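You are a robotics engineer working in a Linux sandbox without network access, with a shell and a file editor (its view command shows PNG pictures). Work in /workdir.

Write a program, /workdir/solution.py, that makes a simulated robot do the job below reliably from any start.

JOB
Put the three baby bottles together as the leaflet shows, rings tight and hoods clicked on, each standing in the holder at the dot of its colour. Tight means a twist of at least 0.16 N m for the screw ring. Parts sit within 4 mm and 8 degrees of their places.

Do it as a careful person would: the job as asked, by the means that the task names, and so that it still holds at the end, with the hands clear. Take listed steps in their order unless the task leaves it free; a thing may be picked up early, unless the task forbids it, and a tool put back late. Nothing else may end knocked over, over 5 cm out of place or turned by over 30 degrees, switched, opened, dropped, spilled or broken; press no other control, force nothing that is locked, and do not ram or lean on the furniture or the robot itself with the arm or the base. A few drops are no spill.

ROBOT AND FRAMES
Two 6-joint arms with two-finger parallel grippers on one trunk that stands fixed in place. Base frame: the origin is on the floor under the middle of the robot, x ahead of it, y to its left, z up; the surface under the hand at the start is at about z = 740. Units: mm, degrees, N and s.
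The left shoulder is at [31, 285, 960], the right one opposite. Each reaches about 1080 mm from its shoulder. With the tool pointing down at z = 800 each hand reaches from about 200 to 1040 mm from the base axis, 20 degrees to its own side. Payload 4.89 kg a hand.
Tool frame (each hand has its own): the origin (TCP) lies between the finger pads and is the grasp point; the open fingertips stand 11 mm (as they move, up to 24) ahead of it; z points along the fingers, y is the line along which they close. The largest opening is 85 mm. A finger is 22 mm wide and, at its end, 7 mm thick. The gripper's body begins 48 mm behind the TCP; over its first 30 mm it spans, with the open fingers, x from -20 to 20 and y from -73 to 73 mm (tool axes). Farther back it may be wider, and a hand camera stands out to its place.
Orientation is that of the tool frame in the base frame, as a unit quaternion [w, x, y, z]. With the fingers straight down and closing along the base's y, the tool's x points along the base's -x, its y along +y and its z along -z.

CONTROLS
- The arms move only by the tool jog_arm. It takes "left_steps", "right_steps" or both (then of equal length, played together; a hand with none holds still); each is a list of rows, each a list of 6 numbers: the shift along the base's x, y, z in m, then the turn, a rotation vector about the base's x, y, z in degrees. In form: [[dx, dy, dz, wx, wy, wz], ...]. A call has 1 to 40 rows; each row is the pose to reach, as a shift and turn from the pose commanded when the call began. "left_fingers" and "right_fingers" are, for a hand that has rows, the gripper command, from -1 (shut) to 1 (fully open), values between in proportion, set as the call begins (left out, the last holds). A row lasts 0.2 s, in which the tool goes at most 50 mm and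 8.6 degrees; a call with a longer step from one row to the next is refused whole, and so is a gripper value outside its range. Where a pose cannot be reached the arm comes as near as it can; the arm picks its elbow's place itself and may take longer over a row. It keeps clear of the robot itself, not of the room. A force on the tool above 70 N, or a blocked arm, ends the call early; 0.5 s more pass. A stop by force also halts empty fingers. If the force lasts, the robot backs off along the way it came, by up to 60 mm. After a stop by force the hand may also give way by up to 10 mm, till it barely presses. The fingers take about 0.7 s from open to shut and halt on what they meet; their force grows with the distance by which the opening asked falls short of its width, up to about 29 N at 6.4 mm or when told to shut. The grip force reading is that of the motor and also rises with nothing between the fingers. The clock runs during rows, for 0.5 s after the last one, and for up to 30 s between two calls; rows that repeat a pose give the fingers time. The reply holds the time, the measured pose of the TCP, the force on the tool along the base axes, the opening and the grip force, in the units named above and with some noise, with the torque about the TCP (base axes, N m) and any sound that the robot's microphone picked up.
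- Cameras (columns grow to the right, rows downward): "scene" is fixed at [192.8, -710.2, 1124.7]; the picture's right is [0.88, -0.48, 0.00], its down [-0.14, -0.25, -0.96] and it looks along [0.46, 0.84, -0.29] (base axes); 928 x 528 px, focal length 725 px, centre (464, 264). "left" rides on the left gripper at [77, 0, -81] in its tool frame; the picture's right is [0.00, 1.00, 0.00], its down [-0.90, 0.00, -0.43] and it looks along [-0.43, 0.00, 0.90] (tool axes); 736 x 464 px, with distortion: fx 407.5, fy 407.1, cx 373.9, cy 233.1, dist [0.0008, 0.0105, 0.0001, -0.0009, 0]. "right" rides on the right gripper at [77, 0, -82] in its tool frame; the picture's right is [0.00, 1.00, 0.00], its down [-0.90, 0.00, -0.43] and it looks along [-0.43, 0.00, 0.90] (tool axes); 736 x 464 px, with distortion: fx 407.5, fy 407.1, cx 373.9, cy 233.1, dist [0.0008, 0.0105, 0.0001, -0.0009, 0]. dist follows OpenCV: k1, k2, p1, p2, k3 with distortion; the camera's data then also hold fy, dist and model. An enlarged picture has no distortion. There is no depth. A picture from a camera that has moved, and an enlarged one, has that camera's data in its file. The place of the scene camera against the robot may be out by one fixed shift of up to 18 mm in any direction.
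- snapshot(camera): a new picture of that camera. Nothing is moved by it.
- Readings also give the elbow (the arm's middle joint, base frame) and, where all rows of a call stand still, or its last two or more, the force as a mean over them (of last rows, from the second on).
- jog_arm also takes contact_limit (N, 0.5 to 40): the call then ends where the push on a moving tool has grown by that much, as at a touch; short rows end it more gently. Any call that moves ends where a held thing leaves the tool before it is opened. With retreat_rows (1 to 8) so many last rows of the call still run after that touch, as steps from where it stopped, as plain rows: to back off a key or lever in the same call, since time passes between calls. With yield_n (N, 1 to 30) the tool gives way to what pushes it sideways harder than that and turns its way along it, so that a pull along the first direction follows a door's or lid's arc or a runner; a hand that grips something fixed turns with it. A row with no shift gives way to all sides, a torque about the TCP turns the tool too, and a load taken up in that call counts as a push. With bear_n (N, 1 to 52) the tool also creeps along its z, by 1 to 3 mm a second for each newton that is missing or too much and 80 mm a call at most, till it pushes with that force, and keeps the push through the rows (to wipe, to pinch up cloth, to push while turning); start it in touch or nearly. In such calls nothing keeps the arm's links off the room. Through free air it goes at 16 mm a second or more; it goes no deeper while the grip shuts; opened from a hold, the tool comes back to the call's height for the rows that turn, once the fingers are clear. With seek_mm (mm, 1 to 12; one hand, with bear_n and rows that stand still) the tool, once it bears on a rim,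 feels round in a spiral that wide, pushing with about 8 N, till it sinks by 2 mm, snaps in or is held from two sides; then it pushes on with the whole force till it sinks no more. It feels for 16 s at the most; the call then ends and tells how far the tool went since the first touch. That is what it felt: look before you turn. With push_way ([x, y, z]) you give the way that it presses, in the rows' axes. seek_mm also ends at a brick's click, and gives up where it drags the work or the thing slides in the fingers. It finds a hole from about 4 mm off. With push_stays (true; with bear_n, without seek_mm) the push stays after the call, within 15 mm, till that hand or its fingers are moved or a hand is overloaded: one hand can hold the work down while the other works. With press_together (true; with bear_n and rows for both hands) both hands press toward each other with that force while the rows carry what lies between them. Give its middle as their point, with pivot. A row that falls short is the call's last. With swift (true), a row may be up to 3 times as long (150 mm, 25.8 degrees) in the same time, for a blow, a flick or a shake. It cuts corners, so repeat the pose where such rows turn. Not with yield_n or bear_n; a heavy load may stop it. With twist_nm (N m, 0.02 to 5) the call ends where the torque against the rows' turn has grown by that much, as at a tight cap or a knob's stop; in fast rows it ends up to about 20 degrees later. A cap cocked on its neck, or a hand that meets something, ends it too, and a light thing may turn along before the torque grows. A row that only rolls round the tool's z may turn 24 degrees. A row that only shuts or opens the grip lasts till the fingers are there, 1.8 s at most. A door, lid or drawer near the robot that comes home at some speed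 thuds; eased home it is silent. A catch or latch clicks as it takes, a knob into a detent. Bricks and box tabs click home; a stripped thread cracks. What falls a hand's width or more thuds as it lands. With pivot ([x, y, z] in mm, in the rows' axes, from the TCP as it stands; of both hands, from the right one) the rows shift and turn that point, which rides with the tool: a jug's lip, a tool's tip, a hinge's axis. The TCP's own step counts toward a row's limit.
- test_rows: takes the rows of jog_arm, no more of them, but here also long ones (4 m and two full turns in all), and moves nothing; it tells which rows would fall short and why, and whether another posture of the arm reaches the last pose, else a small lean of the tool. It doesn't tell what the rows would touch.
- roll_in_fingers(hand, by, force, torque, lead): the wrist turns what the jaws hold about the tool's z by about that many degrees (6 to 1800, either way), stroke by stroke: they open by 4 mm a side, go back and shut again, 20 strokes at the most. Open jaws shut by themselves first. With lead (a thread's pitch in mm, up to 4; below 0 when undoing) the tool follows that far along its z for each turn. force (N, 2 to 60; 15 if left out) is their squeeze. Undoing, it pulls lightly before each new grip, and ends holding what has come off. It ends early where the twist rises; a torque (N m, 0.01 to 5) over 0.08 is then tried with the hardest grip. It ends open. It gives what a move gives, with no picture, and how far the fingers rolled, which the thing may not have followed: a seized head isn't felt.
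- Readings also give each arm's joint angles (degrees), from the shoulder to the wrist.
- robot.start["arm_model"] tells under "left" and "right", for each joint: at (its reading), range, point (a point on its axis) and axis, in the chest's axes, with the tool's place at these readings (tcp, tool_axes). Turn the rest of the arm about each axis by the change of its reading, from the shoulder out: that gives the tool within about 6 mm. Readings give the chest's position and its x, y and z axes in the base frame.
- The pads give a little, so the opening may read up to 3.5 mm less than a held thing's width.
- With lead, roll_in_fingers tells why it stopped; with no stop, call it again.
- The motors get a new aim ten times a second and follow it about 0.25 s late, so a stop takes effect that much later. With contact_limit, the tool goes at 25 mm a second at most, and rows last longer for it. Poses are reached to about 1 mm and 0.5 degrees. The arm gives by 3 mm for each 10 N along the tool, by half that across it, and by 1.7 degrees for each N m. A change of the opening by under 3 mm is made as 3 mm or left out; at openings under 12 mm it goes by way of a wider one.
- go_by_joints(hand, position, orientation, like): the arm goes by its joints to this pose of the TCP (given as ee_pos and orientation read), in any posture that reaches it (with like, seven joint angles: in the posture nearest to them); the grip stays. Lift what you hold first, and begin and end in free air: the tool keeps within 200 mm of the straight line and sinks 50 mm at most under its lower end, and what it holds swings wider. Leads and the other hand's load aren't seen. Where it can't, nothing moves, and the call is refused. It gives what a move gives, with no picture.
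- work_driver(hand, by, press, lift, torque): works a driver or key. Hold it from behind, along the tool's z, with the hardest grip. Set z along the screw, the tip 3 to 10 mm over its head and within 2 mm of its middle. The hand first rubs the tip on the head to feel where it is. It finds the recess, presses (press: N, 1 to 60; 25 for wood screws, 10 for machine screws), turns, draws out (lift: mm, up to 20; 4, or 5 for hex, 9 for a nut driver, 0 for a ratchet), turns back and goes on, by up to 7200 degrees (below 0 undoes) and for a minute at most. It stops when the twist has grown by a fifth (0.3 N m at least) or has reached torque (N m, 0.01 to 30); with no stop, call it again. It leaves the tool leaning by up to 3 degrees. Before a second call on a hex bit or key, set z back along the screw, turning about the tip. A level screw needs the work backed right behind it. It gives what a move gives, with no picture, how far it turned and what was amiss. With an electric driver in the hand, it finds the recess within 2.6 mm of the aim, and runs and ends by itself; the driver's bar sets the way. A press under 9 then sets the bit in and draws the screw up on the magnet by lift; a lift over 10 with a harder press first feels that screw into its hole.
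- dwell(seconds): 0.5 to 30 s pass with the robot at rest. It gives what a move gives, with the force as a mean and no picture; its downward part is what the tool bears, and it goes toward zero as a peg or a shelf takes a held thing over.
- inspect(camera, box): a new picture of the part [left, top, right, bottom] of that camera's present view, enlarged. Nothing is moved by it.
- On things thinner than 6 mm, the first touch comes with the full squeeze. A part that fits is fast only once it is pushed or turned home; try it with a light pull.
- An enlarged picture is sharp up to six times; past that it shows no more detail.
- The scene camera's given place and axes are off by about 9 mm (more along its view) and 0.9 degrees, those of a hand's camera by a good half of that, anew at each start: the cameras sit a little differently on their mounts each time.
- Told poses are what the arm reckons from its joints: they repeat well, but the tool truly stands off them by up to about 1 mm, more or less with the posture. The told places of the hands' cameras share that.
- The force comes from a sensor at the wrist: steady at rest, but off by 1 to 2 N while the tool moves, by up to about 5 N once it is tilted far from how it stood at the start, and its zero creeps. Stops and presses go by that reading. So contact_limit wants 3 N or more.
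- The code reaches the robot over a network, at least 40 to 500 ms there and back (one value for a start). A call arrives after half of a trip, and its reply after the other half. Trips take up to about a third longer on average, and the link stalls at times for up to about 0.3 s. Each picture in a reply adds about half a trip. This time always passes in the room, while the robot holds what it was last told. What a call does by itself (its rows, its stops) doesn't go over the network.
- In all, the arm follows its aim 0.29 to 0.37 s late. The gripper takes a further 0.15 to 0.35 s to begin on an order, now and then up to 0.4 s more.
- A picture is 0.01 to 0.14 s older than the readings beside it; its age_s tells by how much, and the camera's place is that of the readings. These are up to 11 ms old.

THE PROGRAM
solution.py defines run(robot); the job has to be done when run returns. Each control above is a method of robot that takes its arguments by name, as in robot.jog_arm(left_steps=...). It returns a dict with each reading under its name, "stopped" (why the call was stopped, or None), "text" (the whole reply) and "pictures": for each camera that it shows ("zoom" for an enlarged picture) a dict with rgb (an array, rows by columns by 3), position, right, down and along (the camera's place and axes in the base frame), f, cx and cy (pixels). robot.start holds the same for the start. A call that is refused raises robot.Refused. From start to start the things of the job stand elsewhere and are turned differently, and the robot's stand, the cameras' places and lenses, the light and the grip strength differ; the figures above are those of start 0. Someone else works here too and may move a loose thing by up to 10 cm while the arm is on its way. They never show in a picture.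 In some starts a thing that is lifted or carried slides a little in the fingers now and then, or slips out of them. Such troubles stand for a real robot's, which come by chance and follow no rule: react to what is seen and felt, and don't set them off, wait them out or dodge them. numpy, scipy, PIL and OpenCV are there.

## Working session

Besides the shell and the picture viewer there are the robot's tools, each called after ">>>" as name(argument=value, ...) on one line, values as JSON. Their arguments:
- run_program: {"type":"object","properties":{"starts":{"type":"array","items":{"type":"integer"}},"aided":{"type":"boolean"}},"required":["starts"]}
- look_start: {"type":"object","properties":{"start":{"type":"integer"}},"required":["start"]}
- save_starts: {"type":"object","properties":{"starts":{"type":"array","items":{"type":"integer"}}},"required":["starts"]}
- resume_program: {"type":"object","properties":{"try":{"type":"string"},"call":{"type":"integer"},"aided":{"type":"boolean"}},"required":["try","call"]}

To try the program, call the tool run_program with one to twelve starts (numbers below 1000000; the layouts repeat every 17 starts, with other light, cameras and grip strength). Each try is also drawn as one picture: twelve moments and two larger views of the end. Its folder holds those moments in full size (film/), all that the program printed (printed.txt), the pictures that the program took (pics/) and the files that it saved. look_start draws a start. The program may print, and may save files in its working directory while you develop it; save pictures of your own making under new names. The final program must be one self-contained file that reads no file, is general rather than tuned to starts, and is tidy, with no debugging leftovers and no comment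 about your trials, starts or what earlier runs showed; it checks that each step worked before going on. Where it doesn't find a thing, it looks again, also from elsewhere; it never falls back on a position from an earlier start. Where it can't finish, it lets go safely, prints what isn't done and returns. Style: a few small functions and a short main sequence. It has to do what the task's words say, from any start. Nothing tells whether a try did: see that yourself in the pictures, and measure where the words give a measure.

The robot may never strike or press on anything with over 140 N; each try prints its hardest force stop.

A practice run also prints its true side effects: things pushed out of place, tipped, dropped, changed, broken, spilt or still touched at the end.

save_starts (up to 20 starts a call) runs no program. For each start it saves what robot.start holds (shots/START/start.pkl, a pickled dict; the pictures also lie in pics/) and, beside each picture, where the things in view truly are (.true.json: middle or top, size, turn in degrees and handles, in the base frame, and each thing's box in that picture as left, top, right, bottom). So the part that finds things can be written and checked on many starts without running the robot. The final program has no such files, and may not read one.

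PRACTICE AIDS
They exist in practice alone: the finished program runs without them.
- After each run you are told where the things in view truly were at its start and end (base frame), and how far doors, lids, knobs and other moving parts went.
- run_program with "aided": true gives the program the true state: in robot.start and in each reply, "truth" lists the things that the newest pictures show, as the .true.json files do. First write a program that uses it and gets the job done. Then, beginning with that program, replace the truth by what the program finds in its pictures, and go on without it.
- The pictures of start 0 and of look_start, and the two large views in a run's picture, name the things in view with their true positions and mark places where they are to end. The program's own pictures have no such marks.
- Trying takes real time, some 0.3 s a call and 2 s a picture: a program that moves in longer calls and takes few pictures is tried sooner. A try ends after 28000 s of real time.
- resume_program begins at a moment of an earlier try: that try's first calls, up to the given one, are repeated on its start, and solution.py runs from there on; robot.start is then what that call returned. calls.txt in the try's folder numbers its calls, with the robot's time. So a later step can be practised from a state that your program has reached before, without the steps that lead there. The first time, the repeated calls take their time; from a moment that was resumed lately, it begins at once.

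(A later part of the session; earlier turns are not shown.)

```bash
cd /workdir && cat dev/p6*.py
```

```text
# ---------------------------------------------------------------- looking round

# Places to look from: so far ahead and to the left of the holder, and pitched so far.
OVERVIEW = [(-170, -400, 0), (-100, -400, 20), (-100, -130, 20), (-170, -130, 0),
            (-170, 90, 0), (-100, 90, 20), (-100, 360, 20), (-170, 360, 0)]
FURTHER = [(-270, 520, 0), (0, 520, 10), (0, 220, 0), (-270, 200, -10),
           (-270, -200, -10), (0, -220, 0), (0, -520, 10), (-270, -520, 0)]
# Looks at the holder's dots: azimuth, slant, distance and pitch.
FAR_LOOKS = [(-90, 16, 300, 16), (-45, 28, 390, 28), (0, 8, 300, 8), (0, 38, 320, 33), (45, 12, 400, 14),
             (90, 30, 310, 28)]
NEAR_LOOKS = [(-40, 14, 190, 14), (0, 12, 160, 12), (0, 20, 220, 20), (40, 14, 190, 14)]


def overview_pose(x, y, pitch):
    return Pose(np.array([x, y, 1085.0]), turn(heading(90), -pitch) @ DOWN)


def search_holder(cell):
    """Look from one place after another until the holder's dots are seen."""
    for x, y in itertools.product((570, 660, 480), (30, -110, 200, 340, -250)):
        arm = cell.use("left" if y > 100 else "right")
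        arm.travel(overview_pose(x, y, 0))
        holder = find_holder(arm.view())
        if holder:
            return holder
    raise Trouble("the holder was not found")


def dots_near(holder, view, within):
    return [dot for dot in itertools.chain(*find_dots(view).values())
            if np.linalg.norm(dot.place - holder.dot_of(dot.colour)) < within]


def calibrate(cell, hand, looks, within):
    """Find how a hand's camera truly sits, and its white, from views of the holder's dots."""
    arm, holder, whites = cell.use(hand), cell.room.holder, []
    for azimuth, *view_from in looks:
        pose = look_pose(holder.dot, holder.back + 180 + azimuth, *view_from)
        if arm.clearance([pose]) > 15:
            arm.travel(pose)
            view = arm.view()
            for dot in dots_near(holder, view, within):
                arm.sightings.append((view, dot.colour, view.project(dot.place)))
                whites.append(dot.white)
    if len(arm.sightings) < 7:
        raise Trouble(f"the {hand} camera saw too little of the holder's dots")
    arm.mount, cell.room.holder = solve_mount(arm.sightings, holder)
    arm.white = arm.white + np.median(whites or [0], axis=0)


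def sight_holder(room, view):
    """Bring the holder's place up to date from a picture that shows at least one of its dots."""
    holder, dots = room.holder, dots_near(room.holder, view, 10)
    if not dots:
        raise Trouble("the holder is not where it was")
    if len(dots) > 1:
        first, *_, last = sorted(dots, key=lambda dot: holder.order.index(dot.colour))
        holder = replace(holder, back=bearing(last.place - first.place) - 90)
    room.holder = replace(holder, dot=holder.dot + np.mean([dot.place - holder.dot_of(dot.colour) for dot in dots], 0))


def look_poses(room, hand, part):
    """Two easy poses that see the part unhidden and from well apart."""
    options = []
    for azimuth, slant in itertools.product(range(0, 360, 20), (38, 22)):
        pose = look_pose(part.middle, azimuth, slant, 225 + 1.3 * part.size)
        arm, sight = posture(hand, pose), unit(pose.position + pose.rotation @ CAMERA - part.middle)
        if arm and clearance(room, hand, [pose], 85) > 15:
            free = room.distance(part.middle + np.outer(np.arange(30, 200, 12), sight), without=(part,)).min()
            options.append((pose, sight, 2.5 * min(free - part.radius, 0) - arm[2]))
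    pairs = [(min(angle_between(a[1], b[1]), 62) + a[2] + b[2], a[0], b[0])
             for a, b in itertools.combinations(options, 2)]
    return max(pairs, key=lambda pair: pair[0], default=(-np.inf,))


def examine(cell, part):
    """The exact pose of a part from two close looks."""
    room = cell.room
    looks = {hand: look_poses(room, hand, part) for hand in HANDS}
    hand = max(HANDS, key=lambda hand: looks[hand][0] + 12 * (hand == nearer_first(part)[0]))
    if len(looks[hand]) < 3:
        raise Trouble(f"the {part} cannot be looked at")
    arm, views = cell.use(hand), []
    for pose in looks[hand][1:]:
        arm.travel(pose)
        views.append(arm.view(part))
        for other in room.loose + room.fitted(without=room.under(part)):
            if (other.middle - part.middle) @ views[-1].axes[2] < -15:
                views[-1].block(other.surface())
    seen = study(part, views)
    if seen.score < 0.4 or snugness(seen, views) < 0.25:
        raise Trouble(f"the {part} is not where it was")
    level = min((TABLE_Z, MAT_Z), key=lambda z: abs(z - seen.foot[2]))
    if seen.tilt < 6 and abs(seen.foot[2] - level) < 4.5 and not room.under(seen):
        seen = replace(seen, foot=np.r_[seen.middle[:2], level], axis=UP)
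    room.loose = [seen if other is part else other for other in room.loose]
    return seen


def shift_of(part, view, within, motions=SHIFTS[:2]):
    """By how much one close picture shows a part to be off its expected place; None if it is not so near."""
    tries = [part, fit(part, [view], motions, (6, 4))]
    seen = snuggest([fit(start, [view], motions, (2.5, 1.5, 1, 1), sharp=True) for start in tries], [view], 1)[0]
    shift = seen.foot - part.foot
    return shift if seen.score > 0.3 and snugness(seen, [view]) > 0.25 and np.linalg.norm(shift) < within else None


def look_at_seat(cell, kind, colour):
    """Whether close looks show this part on its seat. One that lies askew there counts as loose."""
    room, seat = cell.room, cell.room.seat(kind, colour)
    try:
        seen = examine(cell, replace(seat, shows=(seat.shows[0], np.inf)))
    except Trouble:
        return False
    if np.linalg.norm((seen.middle - seat.middle) / [3.2, 3.2, 4 + PROUD.get(kind, 0)]) < 1 and seen.tilt < 7:
        return True
    room.loose.append(replace(seen, shows=Part.shows))
    return False


def overview(cell, places):
    """Pictures from high over these places."""
    middle, views = cell.room.holder.cup_of(cell.room.holder.order[1]), []
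    for ahead, left, pitch in places:
        pose = overview_pose(middle[0] + ahead, middle[1] + left, pitch)
        hands = [hand for hand in (HANDS if left > 0 else HANDS[::-1]) if posture(hand, pose)]
        if hands and clearance(cell.room, hands[0], [pose], 85) > 20:
            arm = cell.use(hands[0])
            arm.travel(pose)
            views.append(arm.view())
    return views


def find_loose(room, views):
    for view, part in itertools.product(views, room.fitted()):
        view.block(part.surface())
    room.loose = find_parts(views, room.lacking(), room.loose)


def survey(cell):
    """Find the holder, what sits in it and all loose parts; for any not seen, look on the bottles and further off."""
    room, views = cell.room, overview(cell, OVERVIEW)
    room.holder = next(filter(None, map(find_holder, views[2:] + views[:2])), None) or search_holder(cell)
    if room.leaflet is None:
        room.map_out(views)
    room.loose = []
    for colour, kinds in room.built.items():
        while kinds and not (fit(room.seat(kinds[-1], colour), views, SHIFTS, (5, 4, 3)).score > 0.4
                             or look_at_seat(cell, kinds[-1], colour)):
            room.finished.discard((kinds.pop(), colour))
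    find_loose(room, views)
    for colour, kinds in room.built.items():
        for kind in list(SEATS)[len(kinds):][:1]:
            if (kind, OWN_COLOUR.get(kind, colour)) in room.lacking() and look_at_seat(cell, kind, colour):
                kinds.append(kind)
    if room.lacking():
        find_loose(room, views + overview(cell, FURTHER))


# ---------------------------------------------------------------- taking and leaving parts

def take(cell, part, grasp):
    """Pick a part up, after a last look that it is still there."""
    arm = cell.use(grasp.hand)
    arm.travel(grasp.pose.backed(STAND_OFF))
    shift = shift_of(part, arm.view(part), within=4)
    if shift is None:
        raise Trouble(f"the {part} is not seen where it was")
    arm.fingers(grasp.opening)
    arm.reach(grasp.pose.shifted(shift), near=min(part.height + 6, 60))
    arm.grasp(part, grasp.grip.width)
    held = arm.pose.take(part.moved(shift))
    arm.held, arm.grip = held.moved(held.at(grasp.grip.height) * [0, -1, 0]), grasp.grip
    cell.room.loose.remove(part)
    arm.withdraw()
    return arm


def pose_to_leave(arm, target):
    """The pose, close to the present one in its turn, at which the held part comes to lie as the target does."""
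    held, pose = arm.aim.carry(arm.held), arm.aim
    if angle_between(held.axis, target.axis) > 1.5:
        rotation = turn(unit(np.cross(held.axis, target.axis)), angle_between(held.axis, target.axis))
        pose = pose.turned(rotation, held.foot)
    return pose.shifted(target.foot - held.foot)


def put_down(arm, grasp, target):
    """Set the held part down at a free spot."""
    arm.travel(grasp.pose.shifted(60 * UP))
    if (arm.approach(pose_to_leave(arm, target), -UP, near=50, beyond=5, touch=3.5) or 0) > 12:
        arm.slide(arm.aim.shifted(40 * UP))
        raise Trouble(f"something is in the way of the {target}")
    arm.room.loose.append(settled(target))
    arm.let_go(grasp.opening)
    return arm.room.loose[-1]


def put_away(arm):
    """Set the held part down at the first spot that proves free."""
    part = arm.pose.carry(arm.held)
    for spot in arm.room.free_spots(part, part.size)[:8]:
        target = resting(part, spot, UP if part.tilt < 15 else part.axis)
        grasp = arm.held and best_grasp(arm.room, arm.hand, target, arm.grip)
        if grasp:
            with suppress(Trouble):
                put_down(arm, grasp, target)


def make_ready(cell, part, suits):
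    """Look at a part and move it until it stands upright at a place that suits."""
    for _ in range(5):
        part = examine(cell, part)
        if part.tilt == 0 and suits(part):
            return part
        plan = plan_move(cell.room, part, suits)
        if plan is None:
            raise Trouble(f"no way to take the {part} and stand it up")
        part = put_down(take(cell, part, plan[0]), *plan[1:])
    raise Trouble(f"the {part} would not stand")


# ---------------------------------------------------------------- the steps of the leaflet

TWIST = 0.22
# A touch further over the seat than this is a catch on a rim, not a part that has slid a little in the fingers.
LEEWAY = {"bottle": 16, "vent": 9, "teat": 12, "ring": 6, "hood": 4}


def sight_seat(arm, kind, colour):
    """Where the held part is to go, from a picture of the holder and of what already sits there."""
    room, view = arm.room, arm.view()
    view.block(arm.pose.carry(arm.held).surface())
    sight_holder(room, view)
    shift = shift_of(room.seat(room.built[colour][-1], colour), view, within=3) if room.built[colour] else None
    return room.seat(kind, colour).moved(0 if shift is None else shift)


def lower_onto(arm, seat):
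    """Lower the held part until it rests on its seat; where it catches early, lift it and try to the sides."""
    goal, near = pose_to_leave(arm, seat), 48
    for shift in [0] + [radius * heading(a) for radius in (1.5, 3) for a in range(0, 360, 60)]:
        short = arm.approach(goal.shifted(shift), -UP, near, beyond=4, touch=4.5)
        if short is None:
            raise Trouble(f"the {seat} found nothing to rest on")
        if short < LEEWAY[seat.kind]:
            return
        near = short + 8
        arm.slide(arm.aim.shifted(8 * UP))
    raise Trouble(f"the {seat} would not go onto its seat")


def choose_part(room, seat):
    """Of the loose parts that fit, one that stands well and near."""
    fitting = [part for part in room.loose if (part.kind, part.colour) == (seat.kind, seat.colour)]
    if not fitting:
        raise Trouble(f"no {seat} is to be seen")
    return min(fitting, key=lambda part: np.linalg.norm((part.foot - seat.foot)[:2]) + 10 * part.tilt
               - 2000 * len(room.under(part)))


def fit_part(cell, kind, colour):
    """Fetch a part of this kind and set it on the bottle of this colour, or the bottle into its cup."""
    room = cell.room
    part = make_ready(cell, choose_part(room, room.seat(kind, colour)), lambda part: plan_fitting(room, part, colour))
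    pick, leave = plan_fitting(room, part, colour)
    arm = take(cell, part, pick)
    arm.travel(leave.pose.backed(hover_height(kind)))
    seat, cell.sounds = sight_seat(arm, kind, colour), ""
    lower_onto(arm, seat)
    arm.let_go(leave.opening)
    if shift_of(seat, arm.view(seat), within=2.5) is None and not look_at_seat(cell, kind, colour):
        raise Trouble(f"the {seat} does not sit right")
    room.built[colour].append(kind)


def make_room_to_screw(cell, colour):
    """The best plan for screwing this ring, after moving loose parts out of the steadying hand's way."""
    room = cell.room
    for _ in range(6):
        plans = []
        for hold, stroke in plan_screwing(room, colour):
            balls = arm_shape(hold.hand, [hold.pose.backed(back) for back in range(0, 141, 20)], hold.opening)
            if balls is not None:
                blocking = [p for p in room.loose if (p.distance(balls[:, :3]) - balls[:, 3]).min() < 8]
                plans.append((hold.merit - 30 * len(blocking), hold, stroke, balls, blocking))
        if not plans:
            break
        _, hold, stroke, balls, blocking = max(plans, key=lambda plan: plan[0])
        if not blocking:
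            return hold, stroke
        make_ready(cell, blocking[0], lambda p: (p.distance(balls[:, :3]) - balls[:, 3]).min() > 25)
    raise Trouble(f"no room to steady the {colour} bottle")


def steady_bottle(cell, colour, hold):
    """Take hold of a bottle in its cup from the side."""
    arm, bottle = cell.use(hold.hand, hold.opening), cell.room.seat("bottle", colour)
    arm.travel(hold.pose.backed(STAND_OFF))
    shift = shift_of(bottle, arm.view(bottle), within=6, motions=np.pad([hold.pose.rotation[:, 1], UP], ((0, 0), (0, 3))))
    if shift is None:
        raise Trouble(f"the {bottle} is not seen in its cup")
    arm.reach(hold.pose.shifted(shift * [1, 1, 0]), near=45)
    arm.grasp(bottle, hold.grip.width)
    return arm


def stroke_ring(arm, ring, start, step):
    """Grip the ring and turn it clockwise by one stroke; tells the degrees turned and the twist at a stop."""
    arm.slide(start)
    arm.grasp(ring, TOP_GRIPS["ring"].width)
    before, slack, aim = arm.pose, arm.reading("moment")[2], arm.aim
    stopped = arm.jog([aim.turned(turn(UP, -a), aim.position) for a in np.arange(step, STROKE + 1, step)],
                      bear_n=4, twist_nm=TWIST)
    turned = wrap(bearing(before.rotation[:, 0]) - bearing(arm.pose.rotation[:, 0]))
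    twist = abs(arm.reading("moment")[2] - slack) if stopped else 0
    arm.fingers(STROKE_OPENING)
    arm.aim = arm.pose
    return turned, twist


def screw_ring(cell, colour):
    """Screw a ring down, while the other hand keeps the bottle from turning, until it twice holds the twist."""
    hold, stroke = make_room_to_screw(cell, colour)
    steady, ring = steady_bottle(cell, colour, hold), cell.room.seat("ring", colour)
    arm, tight = steady.other, 0
    arm.fingers(85)
    arm.travel(stroke.pose.backed(STAND_OFF))
    shift = shift_of(ring, arm.view(ring), within=6)
    if shift is None:
        raise Trouble(f"the {ring} is not seen on its bottle")
    start = stroke.pose.shifted(shift)
    arm.fingers(stroke.opening)
    arm.reach(start, near=30)
    for _ in range(16):
        turned, twist = stroke_ring(arm, ring, start, 4.5 if tight else 7.5)
        tight = tight + 1 if twist > 0.85 * TWIST and (not tight or turned < 20) else 0
        if tight == 2:
            break
    arm.withdraw()
    arm.travel(REST[arm.hand])
    steady.let_go(hold.opening)
    if tight < 2:
        raise Trouble(f"the {ring} did not come tight")


def press_hood(cell, colour):
    """Press a hood down with shut fingers until it is heard to click."""
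    hood = cell.room.seat("hood", colour)
    grasps = filter(None, (seat_grasp(cell.room, hand, "hood", colour) for hand in HANDS))
    grasp = max(grasps, key=lambda g: g.merit + 20 * cell.arms[g.hand].at_work, default=None)
    if grasp is None:
        raise Trouble(f"no way to the {hood}")
    arm = cell.use(grasp.hand, 0)
    top = Pose(hood.at(hood.height + fingertip(0)), grasp.pose.rotation)
    arm.travel(top.backed(25))
    for force in (28, 38, 48):
        arm.approach(top, -UP, near=10, beyond=4, touch=4)
        arm.jog([arm.aim] * 8, bear_n=force)
        arm.withdraw()
        if "snap" in cell.sounds or "click" in cell.sounds:
            return
    raise Trouble(f"the {hood} did not click")


# ---------------------------------------------------------------- the job

PATIENCE = 9


def clear_hands(cell):
    """Set down what is held, let go, and take both hands out of the way."""
    for arm in sorted(cell.arms.values(), key=lambda arm: -arm.aim.position[2]):
        if arm.held and arm.reading("finger_gap") > 10:
            put_away(arm)
        arm.held = None
        if arm.among_things:
            arm.let_go(min(85, arm.reading("finger_gap") + 14))
        if arm.at_work:
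            arm.travel(REST[arm.hand])


def get_ready(cell):
    """Find the holder, set both cameras right by it, and find all the parts."""
    cell.room.holder = search_holder(cell)
    for hand in HANDS[::-1]:
        cell.arms[hand].sightings = []
        calibrate(cell, hand, FAR_LOOKS, within=30)
    survey(cell)
    for hand in HANDS:
        calibrate(cell, hand, NEAR_LOOKS, within=7)


def do_step(cell, kind, colour):
    """One step of the leaflet on one bottle."""
    if kind not in cell.room.built[colour]:
        fit_part(cell, kind, colour)
    if kind == "ring":
        screw_ring(cell, colour)
    if kind == "hood":
        press_hood(cell, colour)
    cell.room.finished.add((kind, colour))


def open_steps(room):
    return [(kind, colour) for kind in SEATS for colour in COLOURS if (kind, colour) not in room.finished]


def assemble(cell):
    """Work through the leaflet. After any trouble, look round anew; a bottle that keeps giving trouble is left."""
    troubles, in_order = Counter(), True
    while steps := [step for step in open_steps(cell.room) if troubles[step[1]] < PATIENCE]:
        try:
            if in_order:
                do_step(cell, *steps[0])
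            else:
                clear_hands(cell)
                survey(cell)
            in_order = True
        except Trouble as trouble:
            print(f"The {steps[0][1]} bottle, at its {steps[0][0]}: {trouble}; looking again.")
            troubles[steps[0][1]] += 1
            in_order = False


def attempt(action, cell, times):
    for _ in range(times):
        try:
            action(cell)
            return True
        except Trouble as trouble:
            print(f"Trouble: {trouble}.")
    return False


def run(robot):
    cell = Cell(robot)
    if attempt(get_ready, cell, 3):
        assemble(cell)
    attempt(clear_hands, cell, 2)
    undone = [f"{kind} ({colour})" for kind, colour in open_steps(cell.room)]
    print("Not done: " + ", ".join(undone) if undone else "All three bottles are put together.")
```

```bash
cd /workdir && cat dev/t_sum.py; python3 dev/t_sum.py 017_start103 017_start104 017_start108 017_start113 | cut -c1-220
```

```text
import sys,re
for r in sys.argv[1:]:
    L=open(f'runs/{r}/printed.txt').read().splitlines(); print('==',r)
    step=''; out=[]; ctx=''
    for l in L:
        b=re.sub(r'^ *\d+ +[\d.]+ +','',l); n=l.split()[0] if l.split() else ''
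        if b.startswith('mount'): print('  ',b[:110])
        if b.startswith('do_step'): out.append('\n%4s %-13s'%(n,b[9:]))
        if b.startswith('plan_move'): out.append('MOVE')
        m=re.search(r'^study .* t(\d+) s([\d.]+) (?:\[err \[(.*?)\] true tilt (\d+)\])?.*snug ([\d.]+)',b)
        if m: out.append('S(t%s/%s %s/%s)'%(m[1],m[4],m[2][-3:] if m[2][0]=='0' else 1,m[5][1:]))
        m=re.search(r'^seen <\w*? ?(\w+) \[.* s([\d.]+)(?: \[err \[(.*?)\])?.*snug ([\d.]+) shift \[(.*?)\] ?(\w*)',b)
        if m:
            e=m[3].split()[:2] if m[3] else []; sh=m[5].split()
            out.append('%s%s(%s/%s e%s d%.1f)'%(m[6][:3],m[1][0],m[2][-3:] if m[2][0]=='0' else 1,m[4][1:],','.join(e),sum(float(x)**2 for x in sh)**.5))
        m=re.search(r'^approach .*short (\S+)',b)
        if m and m[1]!='None': out.append('T%.1f'%float(m[1]))
        m=re.search(r'^fingers \w+ 0 -> ([\d.]+)',b)
        if m and (not out or 'ring' not in ''.join(out).rsplit('\n',1)[-1][:12] or sum(o.startswith('g') for o in out[-14:])<2) and not out[-1][0] in 'r': out.append('g'+m[1])
        m=re.search(r'= stroke_ring \((\S+) (\S+)\)',b)
        if m and (m[2]!='0' or float(m[1])<85): out.append('r%.0f/%s'%(float(m[1]),m[2]))
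        elif m: out.append('r')
        if 'heard' in b: out.append(re.search(r'heard: ?([^\']*)',b)[1].upper())
        if 'looking again' in l or 'Trouble:' in l or 'Not done' in l or 'All three' in l or 'Error' in l or 'END' in l: out.append('\n   ## '+l[:150])
    print(' '.join(out))
== 017_start103
   mount right [0.37, 2.24, 2.46, -0.26, 0.07, -0.49] white [0.54, -3.62] 18 H[628.8  35.5 756. ] 0.94
   mount left [0.91, 8.94, -2.68, -0.05, 0.51, 0.21] white [-2.77, 0.08] 18 H[629.7  34.5 756. ] 0.99
   mount left [-0.16, 8.86, -3.38, -0.06, 0.71, 0.21] white [-2.85, -0.19] 28 H[629.6  34.4 756. ] 1.01
   mount right [-0.08, 2.01, 2.34, -0.29, 0.15, -0.51] white [0.53, -3.99] 28 H[628.7  35.5 756. ] 0.96

 104 bottle teal   S(t0/0 .85/.54) b(.73/.49 e-0.8,1.3 d0.2) g48.7 T23.3 T24.3 T25.2 T24.9 T23.8 T-0.3 b(.90/.74 e-0.7,1.2 d0.9) 
 145 bottle yellow S(t0/0 .91/.46) b(.89/.46 e-0.1,0.4 d0.5) g48.4 T0.1 b(.89/.67 e-0.1,0.1 d0.4) 
 172 bottle pink   S(t90/90 .97/.57) MOVE MOVE b(.98/.59 e-0.2,0.5 d0.3) g49.9 T-0.2 S(t89/90 .91/.37) MOVE b(.95/.73 e-0.1,0.2 d0.1) g32.9 T1.9 S(t1/0 .86/.49) b(.84/.52 e-0.9,0.5 d0.9) g47.1 T0.5 b(.90/.56 e-0.6,0.7 d0
 250 vent teal     S(t2/0 .99/.61) v(1/.78 e0.9,0. d0.5) g33.5 b(.88/.67 e0.2,-0.1 d0.9) T5.5 v(1/.83 e0.9,-0.5 d0.9) 
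 278 vent yellow   S(t2/0 .99/.57) v(1/.78 e-1.,1.1 d0.6) g33.5 b(.86/.73 e-1.3,0.3 d1.2) T6.5 v(1/.89 e-0.5,1.3 d1.8) 
 306 vent pink     S(t3/0 .95/.49) v(.98/.70 e0.8,-0.7 d0.4) g33.5 b(.89/.54 e-0.5,-0.2 d1.6) T5.3 v(1/.86 e0.1,-0.5 d0.7) 
 336 teat teal     S(t31/32 .88/.50) MOVE t(.92/.52 e-1.3,0.3 d0.1) g17.7 T3.2 S(t0/0 .83/.62) t(.68/.68 e-0.2,1.5 d0.1) g17.1 v(1/.51 e0.1,0.5 d0.4) T4.4 t(.64/.53 e-0.6,0.4 d1.1) 
 389 teat yellow   S(t0/0 .77/.59) t(.67/.71 e-0.8,1.5 d0.8) g17.1 v(1/.52 e-0.9,1.2 d0.7) T4.6 REJt(.55/.23 e-1.3,-5. d1.7) S(t10/10 .70/.60) 
   ## The yellow bottle, at its teat: the teat does not sit right; looking again. S(t180/0 .43/.53) S(t28/10 .12/.16) 
 498 vent yellow   S(t33/0 .30/.30) 
   ## The yellow bottle, at its vent: the vent is not where it was; looking again. S(t179/0 .43/.52) S(t53/10 .13/.20) 
 579 vent yellow   S(t34/0 .29/.29) 
   ## The yellow bottle, at its vent: the vent is not where it was; looking again. S(t179/0 .44/.53) S(t27/10 .12/.17) 
 660 teat pink     S(t0/0 .75/.55) t(.68/.63 e0.6,-0.9 d0.3) g17.7 v(1/.30 e-0.,-0.3 d1.2) T3.9 REJt(.72/.18 e0.9,-4.6 d8.0) S(t16/16 .92/.69) 
   ## The pink bottle, at its teat: the teat does not sit right; looking again. S(t179/0 .69/.64) S(t178/0 .44/.52) 
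 770 vent pink     S(t179/0 .41/.35) MOVE v(.45/.38 e-1.3,0.7 d0.3) g32.9 T4.0 S(t2/0 .99/.61) v(1/.77 e0.7,-0.8 d1.8) g33.5 b(.88/.50 e-1.1,-0.7 d2.2) T5.5 REJv(1/.84 e0.4,-0. d2.6) S(t177/0 1/.78) 
   ## The pink bottle, at its vent: the vent does not sit right; looking again. S(t177/0 .43/.53) S(t178/0 1/.80) 
 907 vent pink     S(t1/0 .88/.47) MOVE MOVE MOVE MOVE MOVE MOVE MOVE MOVE MOVE MOVE MOVE MOVE MOVE MOVE MOVE 
   ## The pink bottle, at its vent: no way to take the vent and stand it up; looking again. S(t177/0 .43/.52) S(t178/0 1/.79) 
 986 ring teal     S(t2/0 .94/.70) r(.92/.76 e1.1,-0.4 d0.1) t(.74/.33 e0.5,-0.8 d1.5) T-0.2 r(.95/.62 e0.2,-0.1 d0.4) b(.99/.88 e0.2,1. d0.7) g51.5 r(.98/.54 e0.5,-0.4 d1.1) r r r r r r81/0.20 r4/0.11 r2/0.32 r4/0.30 
1072 hood teal     S(t0/0 1/.79) h(1/.91 e-0.2,0.6 d0.2) g45.3 r(.85/.47 e-0.8,0. d0.8) T-0.5 h(.94/.71 e-0.2,0.5 d0.8) g0.0 T-0.8 SNAP 
   ## Not done: vent (yellow), vent (pink), teat (yellow), teat (pink), ring (yellow), ring (pink), hood (yellow), hood (pink) 
   ## 1110 1884.8  END cpu 140
== 017_start104
   mount right [5.47, 0.25, 0.18, 0.29, -0.04, 0.3] white [3.75, -2.9] 17 H[637.5 140.7 756. ] -0.05
   mount left [-4.38, -0.07, -0.1, 0.77, 0.27, 0.02] white [-1.65, -0.77] 17 H[636.7 140.6 756. ] -0.12
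   mount left [-4.73, -0.7, -0.39, 0.68, 0.34, -0.02] white [-1.83, -0.51] 27 H[636.6 140.7 756. ] -0.07
   mount right [4.93, 0.11, -0.12, 0.27, 0.07, 0.28] white [3.75, -3.33] 27 H[637.4 140.6 756. ] -0.03

 104 bottle teal   S(t1/0 .85/.56) b(.80/.46 e-0.3,1.3 d1.4) g47.5 T25.7 T26.3 T25.9 T24.5 T0.0 b(.90/.55 e0.3,0.8 d0.1) 
 144 bottle yellow S(t1/0 .89/.53) b(.92/.44 e0.5,0.6 d0.3) g48.5 T24.0 T26.3 T24.7 T24.5 T0.1 b(.90/.62 e-0.,0.5 d1.8) 
 182 bottle pink   S(t1/0 .95/.60) b(.88/.39 e1.4,0.1 d0.5) g47.3 T24.9 T26.0 T25.9 T24.9 T0.2 REJb(.89/.40 e0.4,0.7 d2.5) S(t1/0 .91/.53) 
 231 vent teal     S(t2/0 .99/.61) v(1/.73 e0.7,0.8 d0.4) g33.6 THUD 
   ## The teal bottle, at its vent: the left arm was stopped in row 2 (left hand): the held thing left the tool; the commanded pose is now the measured one; 
 277 vent teal     S(t2/0 .99/.63) v(1/.73 e0.2,0.4 d0.2) g33.1 b(.82/.56 e0.8,2. d0.6) T6.5 v(1/.76 e0.5,0.9 d0.7) 
 302 vent yellow   S(t2/0 1/.61) v(1/.74 e0.6,0.7 d0.2) g33.6 b(.79/.68 e-0.6,0.7 d2.5) T6.3 v(1/.76 e1.1,1.4 d1.8) 
 328 vent pink     S(t34/33 1/.58) MOVE v(1/.56 e0.7,0.5 d0.2) g33.1 T0.6 S(t2/0 .99/.64) v(1/.72 e1.,0.8 d0.4) g33.1 b(.80/.51 e0.,1.4 d2.0) T5.2 v(1/.76 e1.,0.4 d2.2) 
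 382 teat teal     S(t0/0 .86/.66) t(.65/.79 e0.7,0.7 d0.4) g17.5 v(1/.47 e1.1,1.2 d1.4) T4.3 REJt(.86/.32 e0.8,-4.1 d7.9) S(t16/16 .82/.67) 
   ## The teal bottle, at its teat: the teat does not sit right; looking again. S(t178/0 .43/.47) S(t1/16 .00/.39) S(t2/16 .00/.31) 
 493 vent teal     S(t1/0 .35/.33) 
   ## The teal bottle, at its vent: the vent is not where it was; looking again. S(t176/0 .43/.48) S(t1/16 .00/.39) S(t2/16 .00/.31) 
 574 teat yellow   S(t26/27 .88/.50) MOVE t(.71/.63 e1.4,0.7 d0.5) g18.0 T0.6 S(t0/0 .91/.66) t(.80/.75 e1.7,0.9 d0.7) g18.0 v(1/.46 e2.2,1.3 d1.3) T4.6 t(.67/.60 e1.5,0.5 d0.4) 
 624 teat pink     S(t23/24 .94/.55) MOVE t(.99/.68 e0.6,0.7 d0.1) g17.3 T1.4 S(t0/0 .91/.65) t(.80/.77 e1.2,1.3 d0.8) g17.5 v(1/.46 e2.3,0.2 d0.3) T4.2 THUD REJt(.00/.37 e0.6,-87.3 d1.8) S(t2/0 .00/.31) 
   ## The pink bottle, at its teat: the teat does not sit right; looking again. S(t178/0 .41/.45) S(t2/0 .00/.31) 
 756 teat pink     S(t111/110 .77/.76) MOVE MOVE t(.98/.65 e0.6,0.7 d0.3) g22.3 T0.2 S(t111/110 .94/.78) MOVE t(.87/.77 e-0.1,0.5 d0.7) g22.1 T-1.1 S(t0/0 .95/.63) t(.92/.64 e1.2,0.9 d0.8) g17.3 v(1/.50 e0.8,0.7 d0.6) T4
 837 ring yellow   S(t1/0 .97/.68) r(.93/.74 e1.9,1. d0.8) t(.82/.57 e2.,0.5 d1.0) T3.6 r(.85/.56 e1.7,1. d1.4) b(.98/.81 e2.9,0.7 d0.3) g51.1 r(.97/.50 e0.8,1.4 d2.3) r r r r r r81/0.24 r2/0.28 
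 915 ring pink     S(t1/0 .96/.62) r(.91/.66 e0.6,1.2 d0.3) t(.74/.47 e1.7,1.1 d0.5) T8.2 T9.5 T9.6 T9.5 T8.9 T-0.6 r(.96/.57 e1.,0.7 d0.4) b(1/.71 e0.5,0.1 d0.7) g49.9 r(.95/.57 e0.6,0.9 d0.3) r r r r r r83/0.27 r2/0.28
1012 hood yellow   S(t1/0 .95/.72) h(.96/.65 e0.4,0.9 d0.3) g45.1 r(.94/.53 e1.4,0.7 d1.3) T-0.6 h(.93/.62 e0.3,1.3 d0.6) g0.0 T-0.4 SNAP 
1050 hood pink     S(t1/0 1/.93) h(1/.92 e0.9,0.5 d0.6) g45.1 r(.98/.60 e0.5,0.9 d0.7) T5.4 T7.1 T7.5 T5.9 T-0.6 h(.92/.70 e0.6,0.3 d0.4) g0.0 T-0.7 SNAP 
   ## Not done: vent (teal), teat (teal), ring (teal), hood (teal) 
   ## 1099 2070.8  END cpu 113
== 017_start108
   mount right [2.2, 1.3, -2.59, -0.51, 0.1, 0.68] white [1.39, -1.29] 18 H[636.5  91.2 756. ] -0.10
   mount left [4.32, 1.86, -3.52, 0.48, 0.26, -0.1] white [-0.49, -2.01] 18 H[636.  91. 756.] 0.15
   mount left [3.96, 1.81, -3.93, 0.47, 0.34, -0.1] white [-0.59, -2.24] 28 H[636.  91. 756.] 0.14
   mount right [1.86, 0.65, -3.02, -0.6, 0.17, 0.62] white [1.4, -1.79] 28 H[636.5  91.2 756. ] -0.06

 104 bottle teal   S(t1/0 .81/.56) b(.70/.54 e0.4,1.3 d0.5) g47.9 T0.1 b(.92/.65 e-0.2,1. d1.5) 
 130 bottle yellow S(t1/0 .84/.59) b(.91/.53 e0.2,1.3 d0.5) g47.9 
   ## The yellow bottle, at its bottle: the left arm was stopped in row 7 (left hand): the held thing left the tool; the commanded pose is now the measured  
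 185 bottle yellow S(t1/0 .58/.37) MOVE MOVE MOVE MOVE MOVE MOVE MOVE MOVE MOVE MOVE MOVE MOVE MOVE MOVE MOVE MOVE MOVE 
   ## The yellow bottle, at its bottle: no way to take the yellow bottle and stand it up; looking again. 
 219 bottle yellow S(t1/0 .58/.38) MOVE MOVE MOVE MOVE MOVE MOVE MOVE MOVE MOVE MOVE MOVE MOVE MOVE MOVE MOVE MOVE MOVE 
   ## The yellow bottle, at its bottle: no way to take the yellow bottle and stand it up; looking again. 
 253 bottle pink   S(t0/0 .97/.67) b(.83/.57 e0.7,1.1 d0.7) g48.7 T24.5 T-0.1 b(.87/.48 e0.2,0.7 d0.1) 
 283 vent teal     S(t2/0 .99/.63) v(1/.79 e-0.,0.8 d0.6) g33.3 b(.90/.69 e-0.4,0.5 d1.3) T4.2 v(1/.86 e0.3,0.9 d0.8) 
 311 vent pink     S(t2/0 .99/.62) v(1/.83 e-0.5,1.1 d0.5) g33.6 b(.85/.55 e0.1,0.4 d0.5) T5.6 v(1/.86 e0.3,0.8 d0.4) 
 337 teat teal     S(t0/0 .81/.62) t(.71/.79 e0.2,0.6 d0.4) g16.8 v(1/.61 e-0.1,1. d1.2) T4.4 t(.69/.60 e0.5,1.4 d0.8) 
 363 teat pink     S(t32/34 .87/.52) MOVE t(.94/.50 e-0.3,0.9 d0.4) g16.8 T1.7 S(t0/0 .80/.60) t(.67/.69 e0.1,1.1 d0.4) g16.8 v(1/.39 e0.6,1. d0.2) T4.2 t(.66/.56 e0.5,0.8 d0.2) 
 417 ring teal     S(t3/0 .96/.59) r(.98/.70 e-0.2,1.4 d0.6) t(.78/.56 e0.4,1. d0.4) T-0.3 r(.85/.61 e-0.3,0.9 d1.1) b(1/.89 e0.8,1. d0.9) g50.4 r(.99/.55 e-0.7,0.7 d3.0) r r r r r r80/0.25 r6/0.27 
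 496 ring pink     S(t0/0 .94/.64) r(.89/.69 e0.2,1.2 d0.9) t(.77/.49 e0.4,0.9 d0.6) T-0.5 r(.64/.59 e0.2,1.1 d1.2) b(.94/.87 e-0.4,1.3 d1.4) g51.5 r(.91/.56 e0.5,1.1 d2.2) r r r r r r81/0.28 r2/0.28 
 576 hood teal     S(t0/0 1/.77) h(1/.81 e0.4,1.6 d0.4) g44.0 r(.78/.45 e0.,1.1 d1.8) T5.8 T5.6 T7.4 T7.2 T6.2 T5.6 T-0.9 h(.94/.62 e-0.,0.8 d0.2) g0.0 T-0.7 SNAP 
 632 hood pink     S(t1/0 .97/.78) h(.97/.79 e0.,1.2 d0.3) g45.1 r(.59/.39 e-0.5,0.5 d0.9) T-0.8 h(.89/.64 e-0.5,0.9 d0.4) g0.0 T-0.9 SNAP 
   ## Not done: bottle (yellow), vent (yellow), teat (yellow), ring (yellow), hood (yellow) 
   ##  671 1267.5  END cpu 162
== 017_start113
   mount right [0.87, -1.27, 2.66, -0.24, -0.17, -0.25] white [-2.23, -1.36] 9 H[715.6  62.3 756. ] -84.41
   mount left [-1.06, -1.28, 5.88, 0.72, -0.21, -0.09] white [0.56, -2.82] 18 H[714.7  61.4 756. ] -84.38
   mount left [-0.84, -1.8, 6.05, 0.64, -0.25, -0.14] white [1.2, -3.98] 28 H[714.8  61.4 756. ] -84.35
   mount right [1.59, -2.84, 3.22, -0.5, -0.32, -0.41] white [-1.93, -1.88] 19 H[715.6  62.4 756. ] -84.27

  98 bottle teal   S(t0/0 .86/.60) b(.93/.47 e-0.4,0.3 d1.7) g48.8 T0.0 b(.89/.75 e-0.7,1.2 d1.3) 
 126 bottle yellow S(t1/0 .90/.55) b(.92/.48 e-0.1,0.4 d0.6) g48.1 T0.4 b(.87/.65 e0.5,0.9 d1.6) 
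 152 bottle pink   S(t0/0 .96/.64) b(.93/.59 e0.9,1.8 d0.8) g48.8 T0.0 REJb(.89/.44 e0.4,1.9 d2.9) S(t1/0 .87/.47) 
 189 vent teal     S(t2/0 1/.66) v(1/.81 e-0.1,0.4 d0.4) g33.7 b(.89/.66 e-0.3,1.9 d1.8) T5.5 v(1/.67 e-0.7,0.2 d1.7) 
 214 vent yellow   S(t2/0 .99/.63) v(1/.76 e-0.2,0.5 d0.3) g33.3 b(.83/.76 e0.3,1.4 d1.8) T5.3 v(1/.67 e-0.4,-0.1 d1.7) 
 240 vent pink     S(t34/32 .92/.64) MOVE v(1/.52 e-0.6,1. d0.5) g33.7 T1.4 S(t2/0 1/.58) v(1/.79 e-0.1,1. d0.5) g33.3 REJb(.81/.48 e-0.5,3.7 d5.5) T5.3 v(1/.66 e0.2,0.4 d1.5) 
 293 teat teal     S(t0/0 .81/.69) t(.76/.63 e0.,0.5 d1.6) g18.1 v(1/.63 e-0.7,0.5 d0.4) T4.4 t(.90/.62 e-0.3,0.3 d0.4) 
 324 teat yellow   S(t0/0 .75/.62) t(.74/.70 e-0.4,0.7 d0.4) g18.1 v(1/.59 e-0.7,-0. d1.3) T4.2 REJt(.79/.27 e-3.6,-0.5 d8.1) S(t14/14 .88/.61) 
   ## The yellow bottle, at its teat: the teat does not sit right; looking again. S(t178/0 .63/.59) S(t113/14 .16/.15) 
 424 vent yellow   S(t178/0 .40/.33) 
   ## The yellow bottle, at its vent: the vent is not where it was; looking again. S(t177/0 .63/.53) S(t112/14 .13/.20) 
 499 vent yellow   S(t179/0 .40/.35) 
   ## The yellow bottle, at its vent: the vent is not where it was; looking again. S(t177/0 .63/.56) S(t112/14 .13/.20) 
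 574 teat pink     S(t24/25 .99/.70) MOVE t(1/.80 e0.1,1.9 d0.1) g17.8 T0.7 S(t0/0 .93/.65) t(.77/.69 e0.7,1.5 d0.5) g17.8 v(1/.58 e1.,1.3 d1.7) T4.8 t(.79/.35 e1.1,-2.6 d1.6) 
 624 ring teal     S(t1/0 .99/.64) r(.99/.73 e-0.1,0.5 d0.6) t(.91/.53 e-0.,-0.1 d0.4) T-0.5 r(.99/.51 e0.3,0.4 d0.9) b(.99/.82 e0.3,1.1 d1.4) g52.2 r(.99/.59 e-0.7,0.1 d0.2) r r r r r r82/0.26 r2/0.28 
 704 ring pink     S(t1/0 .97/.62) r(.98/.66 e-0.2,0.7 d0.1) t(.91/.49 e-0.2,0.3 d2.4) T-0.5 r(1/.52 e0.,0.8 d0.5) b(1/.54 e0.6,-1.4 d1.7) g50.0 r(.98/.50 e0.2,0.8 d3.0) r r r r r r85/0.23 r2/0.19 
 784 hood teal     S(t0/0 1/.88) h(1/.95 e-0.3,0.6 d0.9) g45.1 r(.95/.48 e-0.3,-0.1 d0.4) T-0.7 h(.90/.67 e-0.5,0.7 d0.2) g0.0 T-0.7 SNAP 
 826 hood pink     S(t0/0 .98/.85) h(.98/.85 e-0.3,0.6 d0.1) g44.4 r(.93/.48 e0.4,0.4 d1.2) T-0.7 h(.96/.74 e-0.7,0.5 d0.1) g0.0 T-1.0 SNAP 
   ## Not done: vent (yellow), teat (yellow), ring (yellow), hood (yellow) 
   ##  863 1668.5  END cpu 90
```

```bash
cd /workdir && for r in 103 104 113; do echo == $r; awk '/do_step  *teat (yellow|teal|pink)/{p=1} p{print} /looking again/{if(p){exit}}' runs/017_start$r/printed.txt | tail -32 | cut -c1-230; done; ls runs/017_start103 | head -80; ls runs/017_start103/pics | wc -l
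```

```text
== 103
 373  649.3      seen <teat [ 529.8 -192.5  750. ] t0 s0.68 [err [-0.2  1.5  0. ] true tilt 0]> snug 0.68 shift [0.  0.1 0. ] 
 376  656.3      approach right [ 529.8 -192.5  778.2] short None off [-0.8 -0.5 -0.3] F [-0.3 -1.2  0.6]
 377  658.2      fingers right 0 -> 17.1 31.1 F [-0.3 -0.6  0.6]
 379  661.1   = take right 
 383  666.1       H[628.7  35.9 756. ] 1.07
 383  666.1     seen <vent [627.1 121.5 852. ] t0 s1.00 [err [0.1 0.5 0. ] true tilt 0]> snug 0.51 shift [-0.  -0.4  0. ] 
 383  666.1   lower_onto right <teat [627.1 121.5 868. ] t0 s0.00 [err [ -1.9   0.5 -95. ] true tilt 0]>
 385  671.7      * stopped in row 16 (right hand): the force on the tool changed by as much as was asked; the commanded pose now  [] [627.  121.5 900.3] F [-0.1 -0.7  0.6]
 385  671.7      approach right [626.3 121.5 895.9] short 4.40 off [0.7 0.  4.4] F [-0.1 -0.7  0.6]
 389  675.9     seen <teat [627.4 120.4 868. ] t0 s0.64 [err [-0.6  0.4  0. ] true tilt 0]> snug 0.53 shift [ 0.3 -1.1  0. ] 
 389  675.9  do_step  teat yellow
 389  675.9   examine  <teat [ 487.5 -107.2  751.1] t20 s0.72 [err [-3.9 -1.5 -0. ] true tilt 0]>
 396  687.9      study <teat [ 485.4 -108.9  750.6] t0 s0.77 [err [-1.5  1.1  0.6] true tilt 0]> snug 0.59
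 396  687.9   = examine <teat [ 485.5 -108.9  750. ] t0 s0.77 [err [-1.5  1.1  0. ] true tilt 0]> cpu 2.2
 396  687.9   take  <teat [ 485.5 -108.9  750. ] t0 s0.77 [err [-1.5  1.1  0. ] true tilt 0]> <right h8 lean0 op43 m8 tilt0>
 399  696.2      seen <teat [ 486.2 -108.5  750. ] t0 s0.67 [err [-0.8  1.5  0. ] true tilt 0]> snug 0.71 shift [0.7 0.4 0. ] 
 402  703.4      approach right [ 486.2 -108.5  778.2] short None off [ 0.5  0.7 -0.7] F [ 0.8 -1.5  0.8]
 403  705.6      fingers right 0 -> 17.1 30.8 F [ 0.4 -0.3 -0.1]
 405  708.4   = take right 
 409  712.8       H[628.7  35.9 756. ] 1.02
 409  712.8     seen <vent [629.1  35.2 852. ] t0 s1.00 [err [-0.9  1.2  0. ] true tilt 0]> snug 0.52 shift [ 0.4 -0.6  0. ] 
 409  712.8   lower_onto right <teat [629.1  35.2 868. ] t0 s0.00 [err [  1.1 -84.8   0. ] true tilt 0]>
 411  718.2      * stopped in row 15 (right hand): the force on the tool changed by as much as was asked; the commanded pose now  [] [630.5  35.2 900.9] F [ 0.2 -1.3  0.9]
 411  718.2      approach right [629.7  35.3 896.3] short 4.60 off [ 0.8 -0.1  4.6] F [ 0.2 -1.3  0.9]
 415  722.6     seen <teat [627.7  36.  868. ] t0 s0.55 [err [-1.3 -5.  -2. ] true tilt 10]> snug 0.23 shift [-1.5  0.7  0. ] REJECT
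 415  722.6   look_at_seat  teat yellow
 415  722.6    examine  <teat [628.7  35.9 868. ] t0 s0.00 [err [-0.3 -5.1 -2. ] true tilt 10]>
 425  742.8       study <teat [629.2  37.9 871.3] t10 s0.70 [err [ 0.8 -0.1  1. ] true tilt 10]> snug 0.60
 425  742.8    = examine <teat [629.2  37.9 871.3] t10 s0.70 [err [ 0.8 -0.1  1. ] true tilt 10]> cpu 2.2
 425  742.8   = look_at_seat False cpu 2.2
 425  742.8   !! do_step the teat does not sit right
The yellow bottle, at its teat: the teat does not sit right; looking again.
== 104
 382  675.3  do_step  teat teal
 382  675.3   examine  <teat [538.3 -46.1 751. ] t2 s0.81 [err [1.4 0.2 1. ] true tilt 0]>
 390  692.1      study <teat [538.  -46.5 750.9] t0 s0.86 [err [1.1 0.5 0.9] true tilt 0]> snug 0.66
 390  692.1   = examine <teat [538.1 -46.5 750. ] t0 s0.86 [err [1.1 0.5 0. ] true tilt 0]> 
 390  692.1   take  <teat [538.1 -46.5 750. ] t0 s0.86 [err [1.1 0.5 0. ] true tilt 0]> <left h8 lean0 op43 m8 tilt0>
 397  709.0      seen <teat [537.7 -46.3 750. ] t0 s0.65 [err [0.7 0.7 0. ] true tilt 0]> snug 0.79 shift [-0.4  0.2  0. ] 
 400  717.2      approach left [537.7 -46.3 778.2] short None off [ 0.1  0.1 -0.1] F [ 0.9 -0.6  0.2]
 401  719.6      fingers left 0 -> 17.5 35.6 F [ 1.1 -0.6  0.4]
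 403  722.7   = take left 
 407  728.0       H[636.9 141.4 756. ] -0.01
 407  728.0     seen <vent [638.1 228.2 852. ] t0 s1.00 [err [1.1 1.2 0. ] true tilt 0]> snug 0.47 shift [1.2 0.8 0. ] 
 407  728.0   lower_onto left <teat [638.1 228.2 868. ] t0 s0.00 [err [  1.1   1.2 -95. ] true tilt 1]>
 409  734.0      * stopped in row 16 (left hand): the force on the tool changed by as much as was asked; the commanded pose now l [] [638.2 227.6 900.5] F [ 0.6 -0.4  1.4]
 409  734.0      approach left [638.1 228.3 896.2] short 4.30 off [ 0.1 -0.7  4.3] F [ 0.6 -0.4  1.4]
 413  739.5     seen <teat [639.8 235.9 868. ] t0 s0.86 [err [ 0.8 -4.1 -1. ] true tilt 16]> snug 0.32 shift [1.7 7.7 0. ] REJECT
 413  739.5   look_at_seat  teat teal
 413  739.5    examine  <teat [636.9 227.4 868. ] t0 s0.00 [err [ -2.1 -12.6  -1. ] true tilt 16]>
 420  754.6       study <teat [638.4 235.4 871. ] t16 s0.82 [err [0.3 0.4 1.3] true tilt 16]> snug 0.67
 420  754.6    = examine <teat [638.4 235.4 871. ] t16 s0.82 [err [0.3 0.4 1.3] true tilt 16]> 
 420  754.6   = look_at_seat False 
 420  754.6   !! do_step the teat does not sit right
The teal bottle, at its teat: the teat does not sit right; looking again.
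== 113
 308  587.8      seen <teat [ 565.  -151.5  750. ] t0 s0.76 [err [0.  0.5 0. ] true tilt 0]> snug 0.63 shift [-0.8 -1.4  0. ] 
 311  595.6      approach left [ 565.  -151.5  778.2] short None off [ 0.1 -0.7  0.3] F [ 0.   0.4 -0.3]
 312  597.9      fingers left 0 -> 18.1 31.8 F [-0.7  0.6  0.5]
 314  601.1   = take left 
 318  606.6       H[714.9  61.6 756. ] -84.32
 318  606.6     seen <vent [800.3  70.5 852. ] t0 s1.00 [err [-0.7  0.5  0. ] true tilt 0]> snug 0.63 shift [-0.2  0.4  0. ] 
 318  606.6   lower_onto left <teat [800.3  70.5 868. ] t0 s0.00 [err [  0.3  -0.5 -94. ] true tilt 0]>
 320  612.8      * stopped in row 15 (left hand): the force on the tool changed by as much as was asked; the commanded pose now l [] [800.5  69.5 901. ] F [-0.3  0.5  0.6]
 320  612.8      approach left [800.4  70.  896.6] short 4.40 off [ 0.1 -0.5  4.4] F [-0.3  0.5  0.6]
 324  617.7     seen <teat [800.7  70.3 868. ] t0 s0.90 [err [-0.3  0.3  0. ] true tilt 0]> snug 0.62 shift [ 0.4 -0.2  0. ] 
 324  617.7  do_step  teat yellow
 324  617.7   examine  <teat [543.7  61.4 750.3] t22 s0.78 [err [-3.9  0.8 -1. ] true tilt 0]>
 331  631.3      study <teat [540.8  60.5 750.3] t0 s0.75 [err [-0.1  0.5  0.3] true tilt 0]> snug 0.62
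 331  631.3   = examine <teat [540.9  60.5 750. ] t0 s0.75 [err [-0.1  0.5  0. ] true tilt 0]> cpu 4.1
 331  631.3   take  <teat [540.9  60.5 750. ] t0 s0.75 [err [-0.1  0.5  0. ] true tilt 0]> <left h8 lean0 op43 m8 tilt0>
 334  638.9      seen <teat [540.6  60.7 750. ] t0 s0.74 [err [-0.4  0.7  0. ] true tilt 0]> snug 0.70 shift [-0.3  0.2  0. ] 
 337  646.8      approach left [540.6  60.7 778.2] short None off [ 0.2  0.1 -0.3] F [ 0.4  0.8 -0.3]
 338  648.5      fingers left 0 -> 18.1 31.6 F [0.2 1.1 0.1]
 340  651.6   = take left 
 344  656.9       H[714.6  61.6 756. ] -84.33
 344  656.9     seen <vent [713.3  62.  852. ] t0 s1.00 [err [-0.7 -0.   0. ] true tilt 0]> snug 0.59 shift [-1.3  0.3  0. ] 
 344  656.9   lower_onto left <teat [713.3  62.  868. ] t0 s0.00 [err [-87.7  -8.    0. ] true tilt 0]>
 346  663.2      * stopped in row 16 (left hand): the force on the tool changed by as much as was asked; the commanded pose now l [] [713.   61.6 900.4] F [-0.1  0.9  0.8]
 346  663.2      approach left [713.2  61.9 896.2] short 4.20 off [-0.2 -0.3  4.2] F [-0.1  0.9  0.8]
 350  667.8     seen <teat [721.4  61.5 868. ] t0 s0.79 [err [-3.6 -0.5 -2. ] true tilt 14]> snug 0.27 shift [ 8.1 -0.5  0. ] REJECT
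 350  667.8   look_at_seat  teat yellow
 350  667.8    examine  <teat [714.6  61.6 868. ] t0 s0.00 [err [-10.4  -0.4  -2. ] true tilt 14]>
 357  680.8       study <teat [720.5  62.5 871.2] t14 s0.88 [err [0.  0.6 0.6] true tilt 14]> snug 0.61
 357  680.8    = examine <teat [720.5  62.5 871.2] t14 s0.88 [err [0.  0.6 0.6] true tilt 14]> 
 357  680.8   = look_at_seat False 
 357  680.8   !! do_step the teat does not sit right
The yellow bottle, at its teat: the teat does not sit right; looking again.
calls.txt
film
film.png
fit_0111_001_study.jpg
fit_0111_002_study.jpg
fit_0114_003_refind.jpg
fit_0145_004_refind.jpg
fit_0153_005_study.jpg
fit_0153_006_study.jpg
fit_0156_007_refind.jpg
fit_0172_008_refind.jpg
fit_0181_009_study.jpg
fit_0181_010_study.jpg
fit_0184_011_refind.jpg
fit_0206_012_study.jpg
fit_0206_013_study.jpg
fit_0210_014_refind.jpg
fit_0231_015_study.jpg
fit_0231_016_study.jpg
fit_0234_017_refind.jpg
fit_0250_018_refind.jpg
fit_0259_019_study.jpg
fit_0259_020_study.jpg
fit_0262_021_refind.jpg
fit_0272_022_refind.jpg
fit_0278_023_refind.jpg
fit_0287_024_study.jpg
fit_0287_025_study.jpg
fit_0290_026_refind.jpg
fit_0300_027_refind.jpg
fit_0306_028_refind.jpg
fit_0316_029_study.jpg
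fit_0316_030_study.jpg
fit_0320_031_refind.jpg
fit_0330_032_refind.jpg
fit_0336_033_refind.jpg
fit_0345_034_study.jpg
fit_0345_035_study.jpg
fit_0348_036_refind.jpg
fit_0370_037_study.jpg
fit_0370_038_study.jpg
fit_0373_039_refind.jpg
fit_0383_040_refind.jpg
fit_0389_041_refind.jpg
fit_0396_042_study.jpg
fit_0396_043_study.jpg
fit_0399_044_refind.jpg
fit_0409_045_refind.jpg
fit_0415_046_refind.jpg
fit_0425_047_study.jpg
fit_0425_048_study.jpg
fit_0461_049_study.jpg
fit_0461_050_study.jpg
fit_0469_051_study.jpg
fit_0469_052_study.jpg
fit_0507_053_study.jpg
fit_0507_054_study.jpg
fit_0542_055_study.jpg
fit_0542_056_study.jpg
fit_0550_057_study.jpg
fit_0550_058_study.jpg
fit_0588_059_study.jpg
fit_0588_060_study.jpg
fit_0623_061_study.jpg
fit_0623_062_study.jpg
fit_0631_063_study.jpg
fit_0631_064_study.jpg
fit_0669_065_study.jpg
fit_0669_066_study.jpg
fit_0672_067_refind.jpg
fit_0682_068_refind.jpg
fit_0688_069_refind.jpg
fit_0696_070_study.jpg
fit_0696_071_study.jpg
fit_0734_072_study.jpg
fit_0734_073_study.jpg
fit_0744_074_study.jpg
fit_0744_075_study.jpg
fit_0776_076_study.jpg
fit_0776_077_study.jpg
476
```

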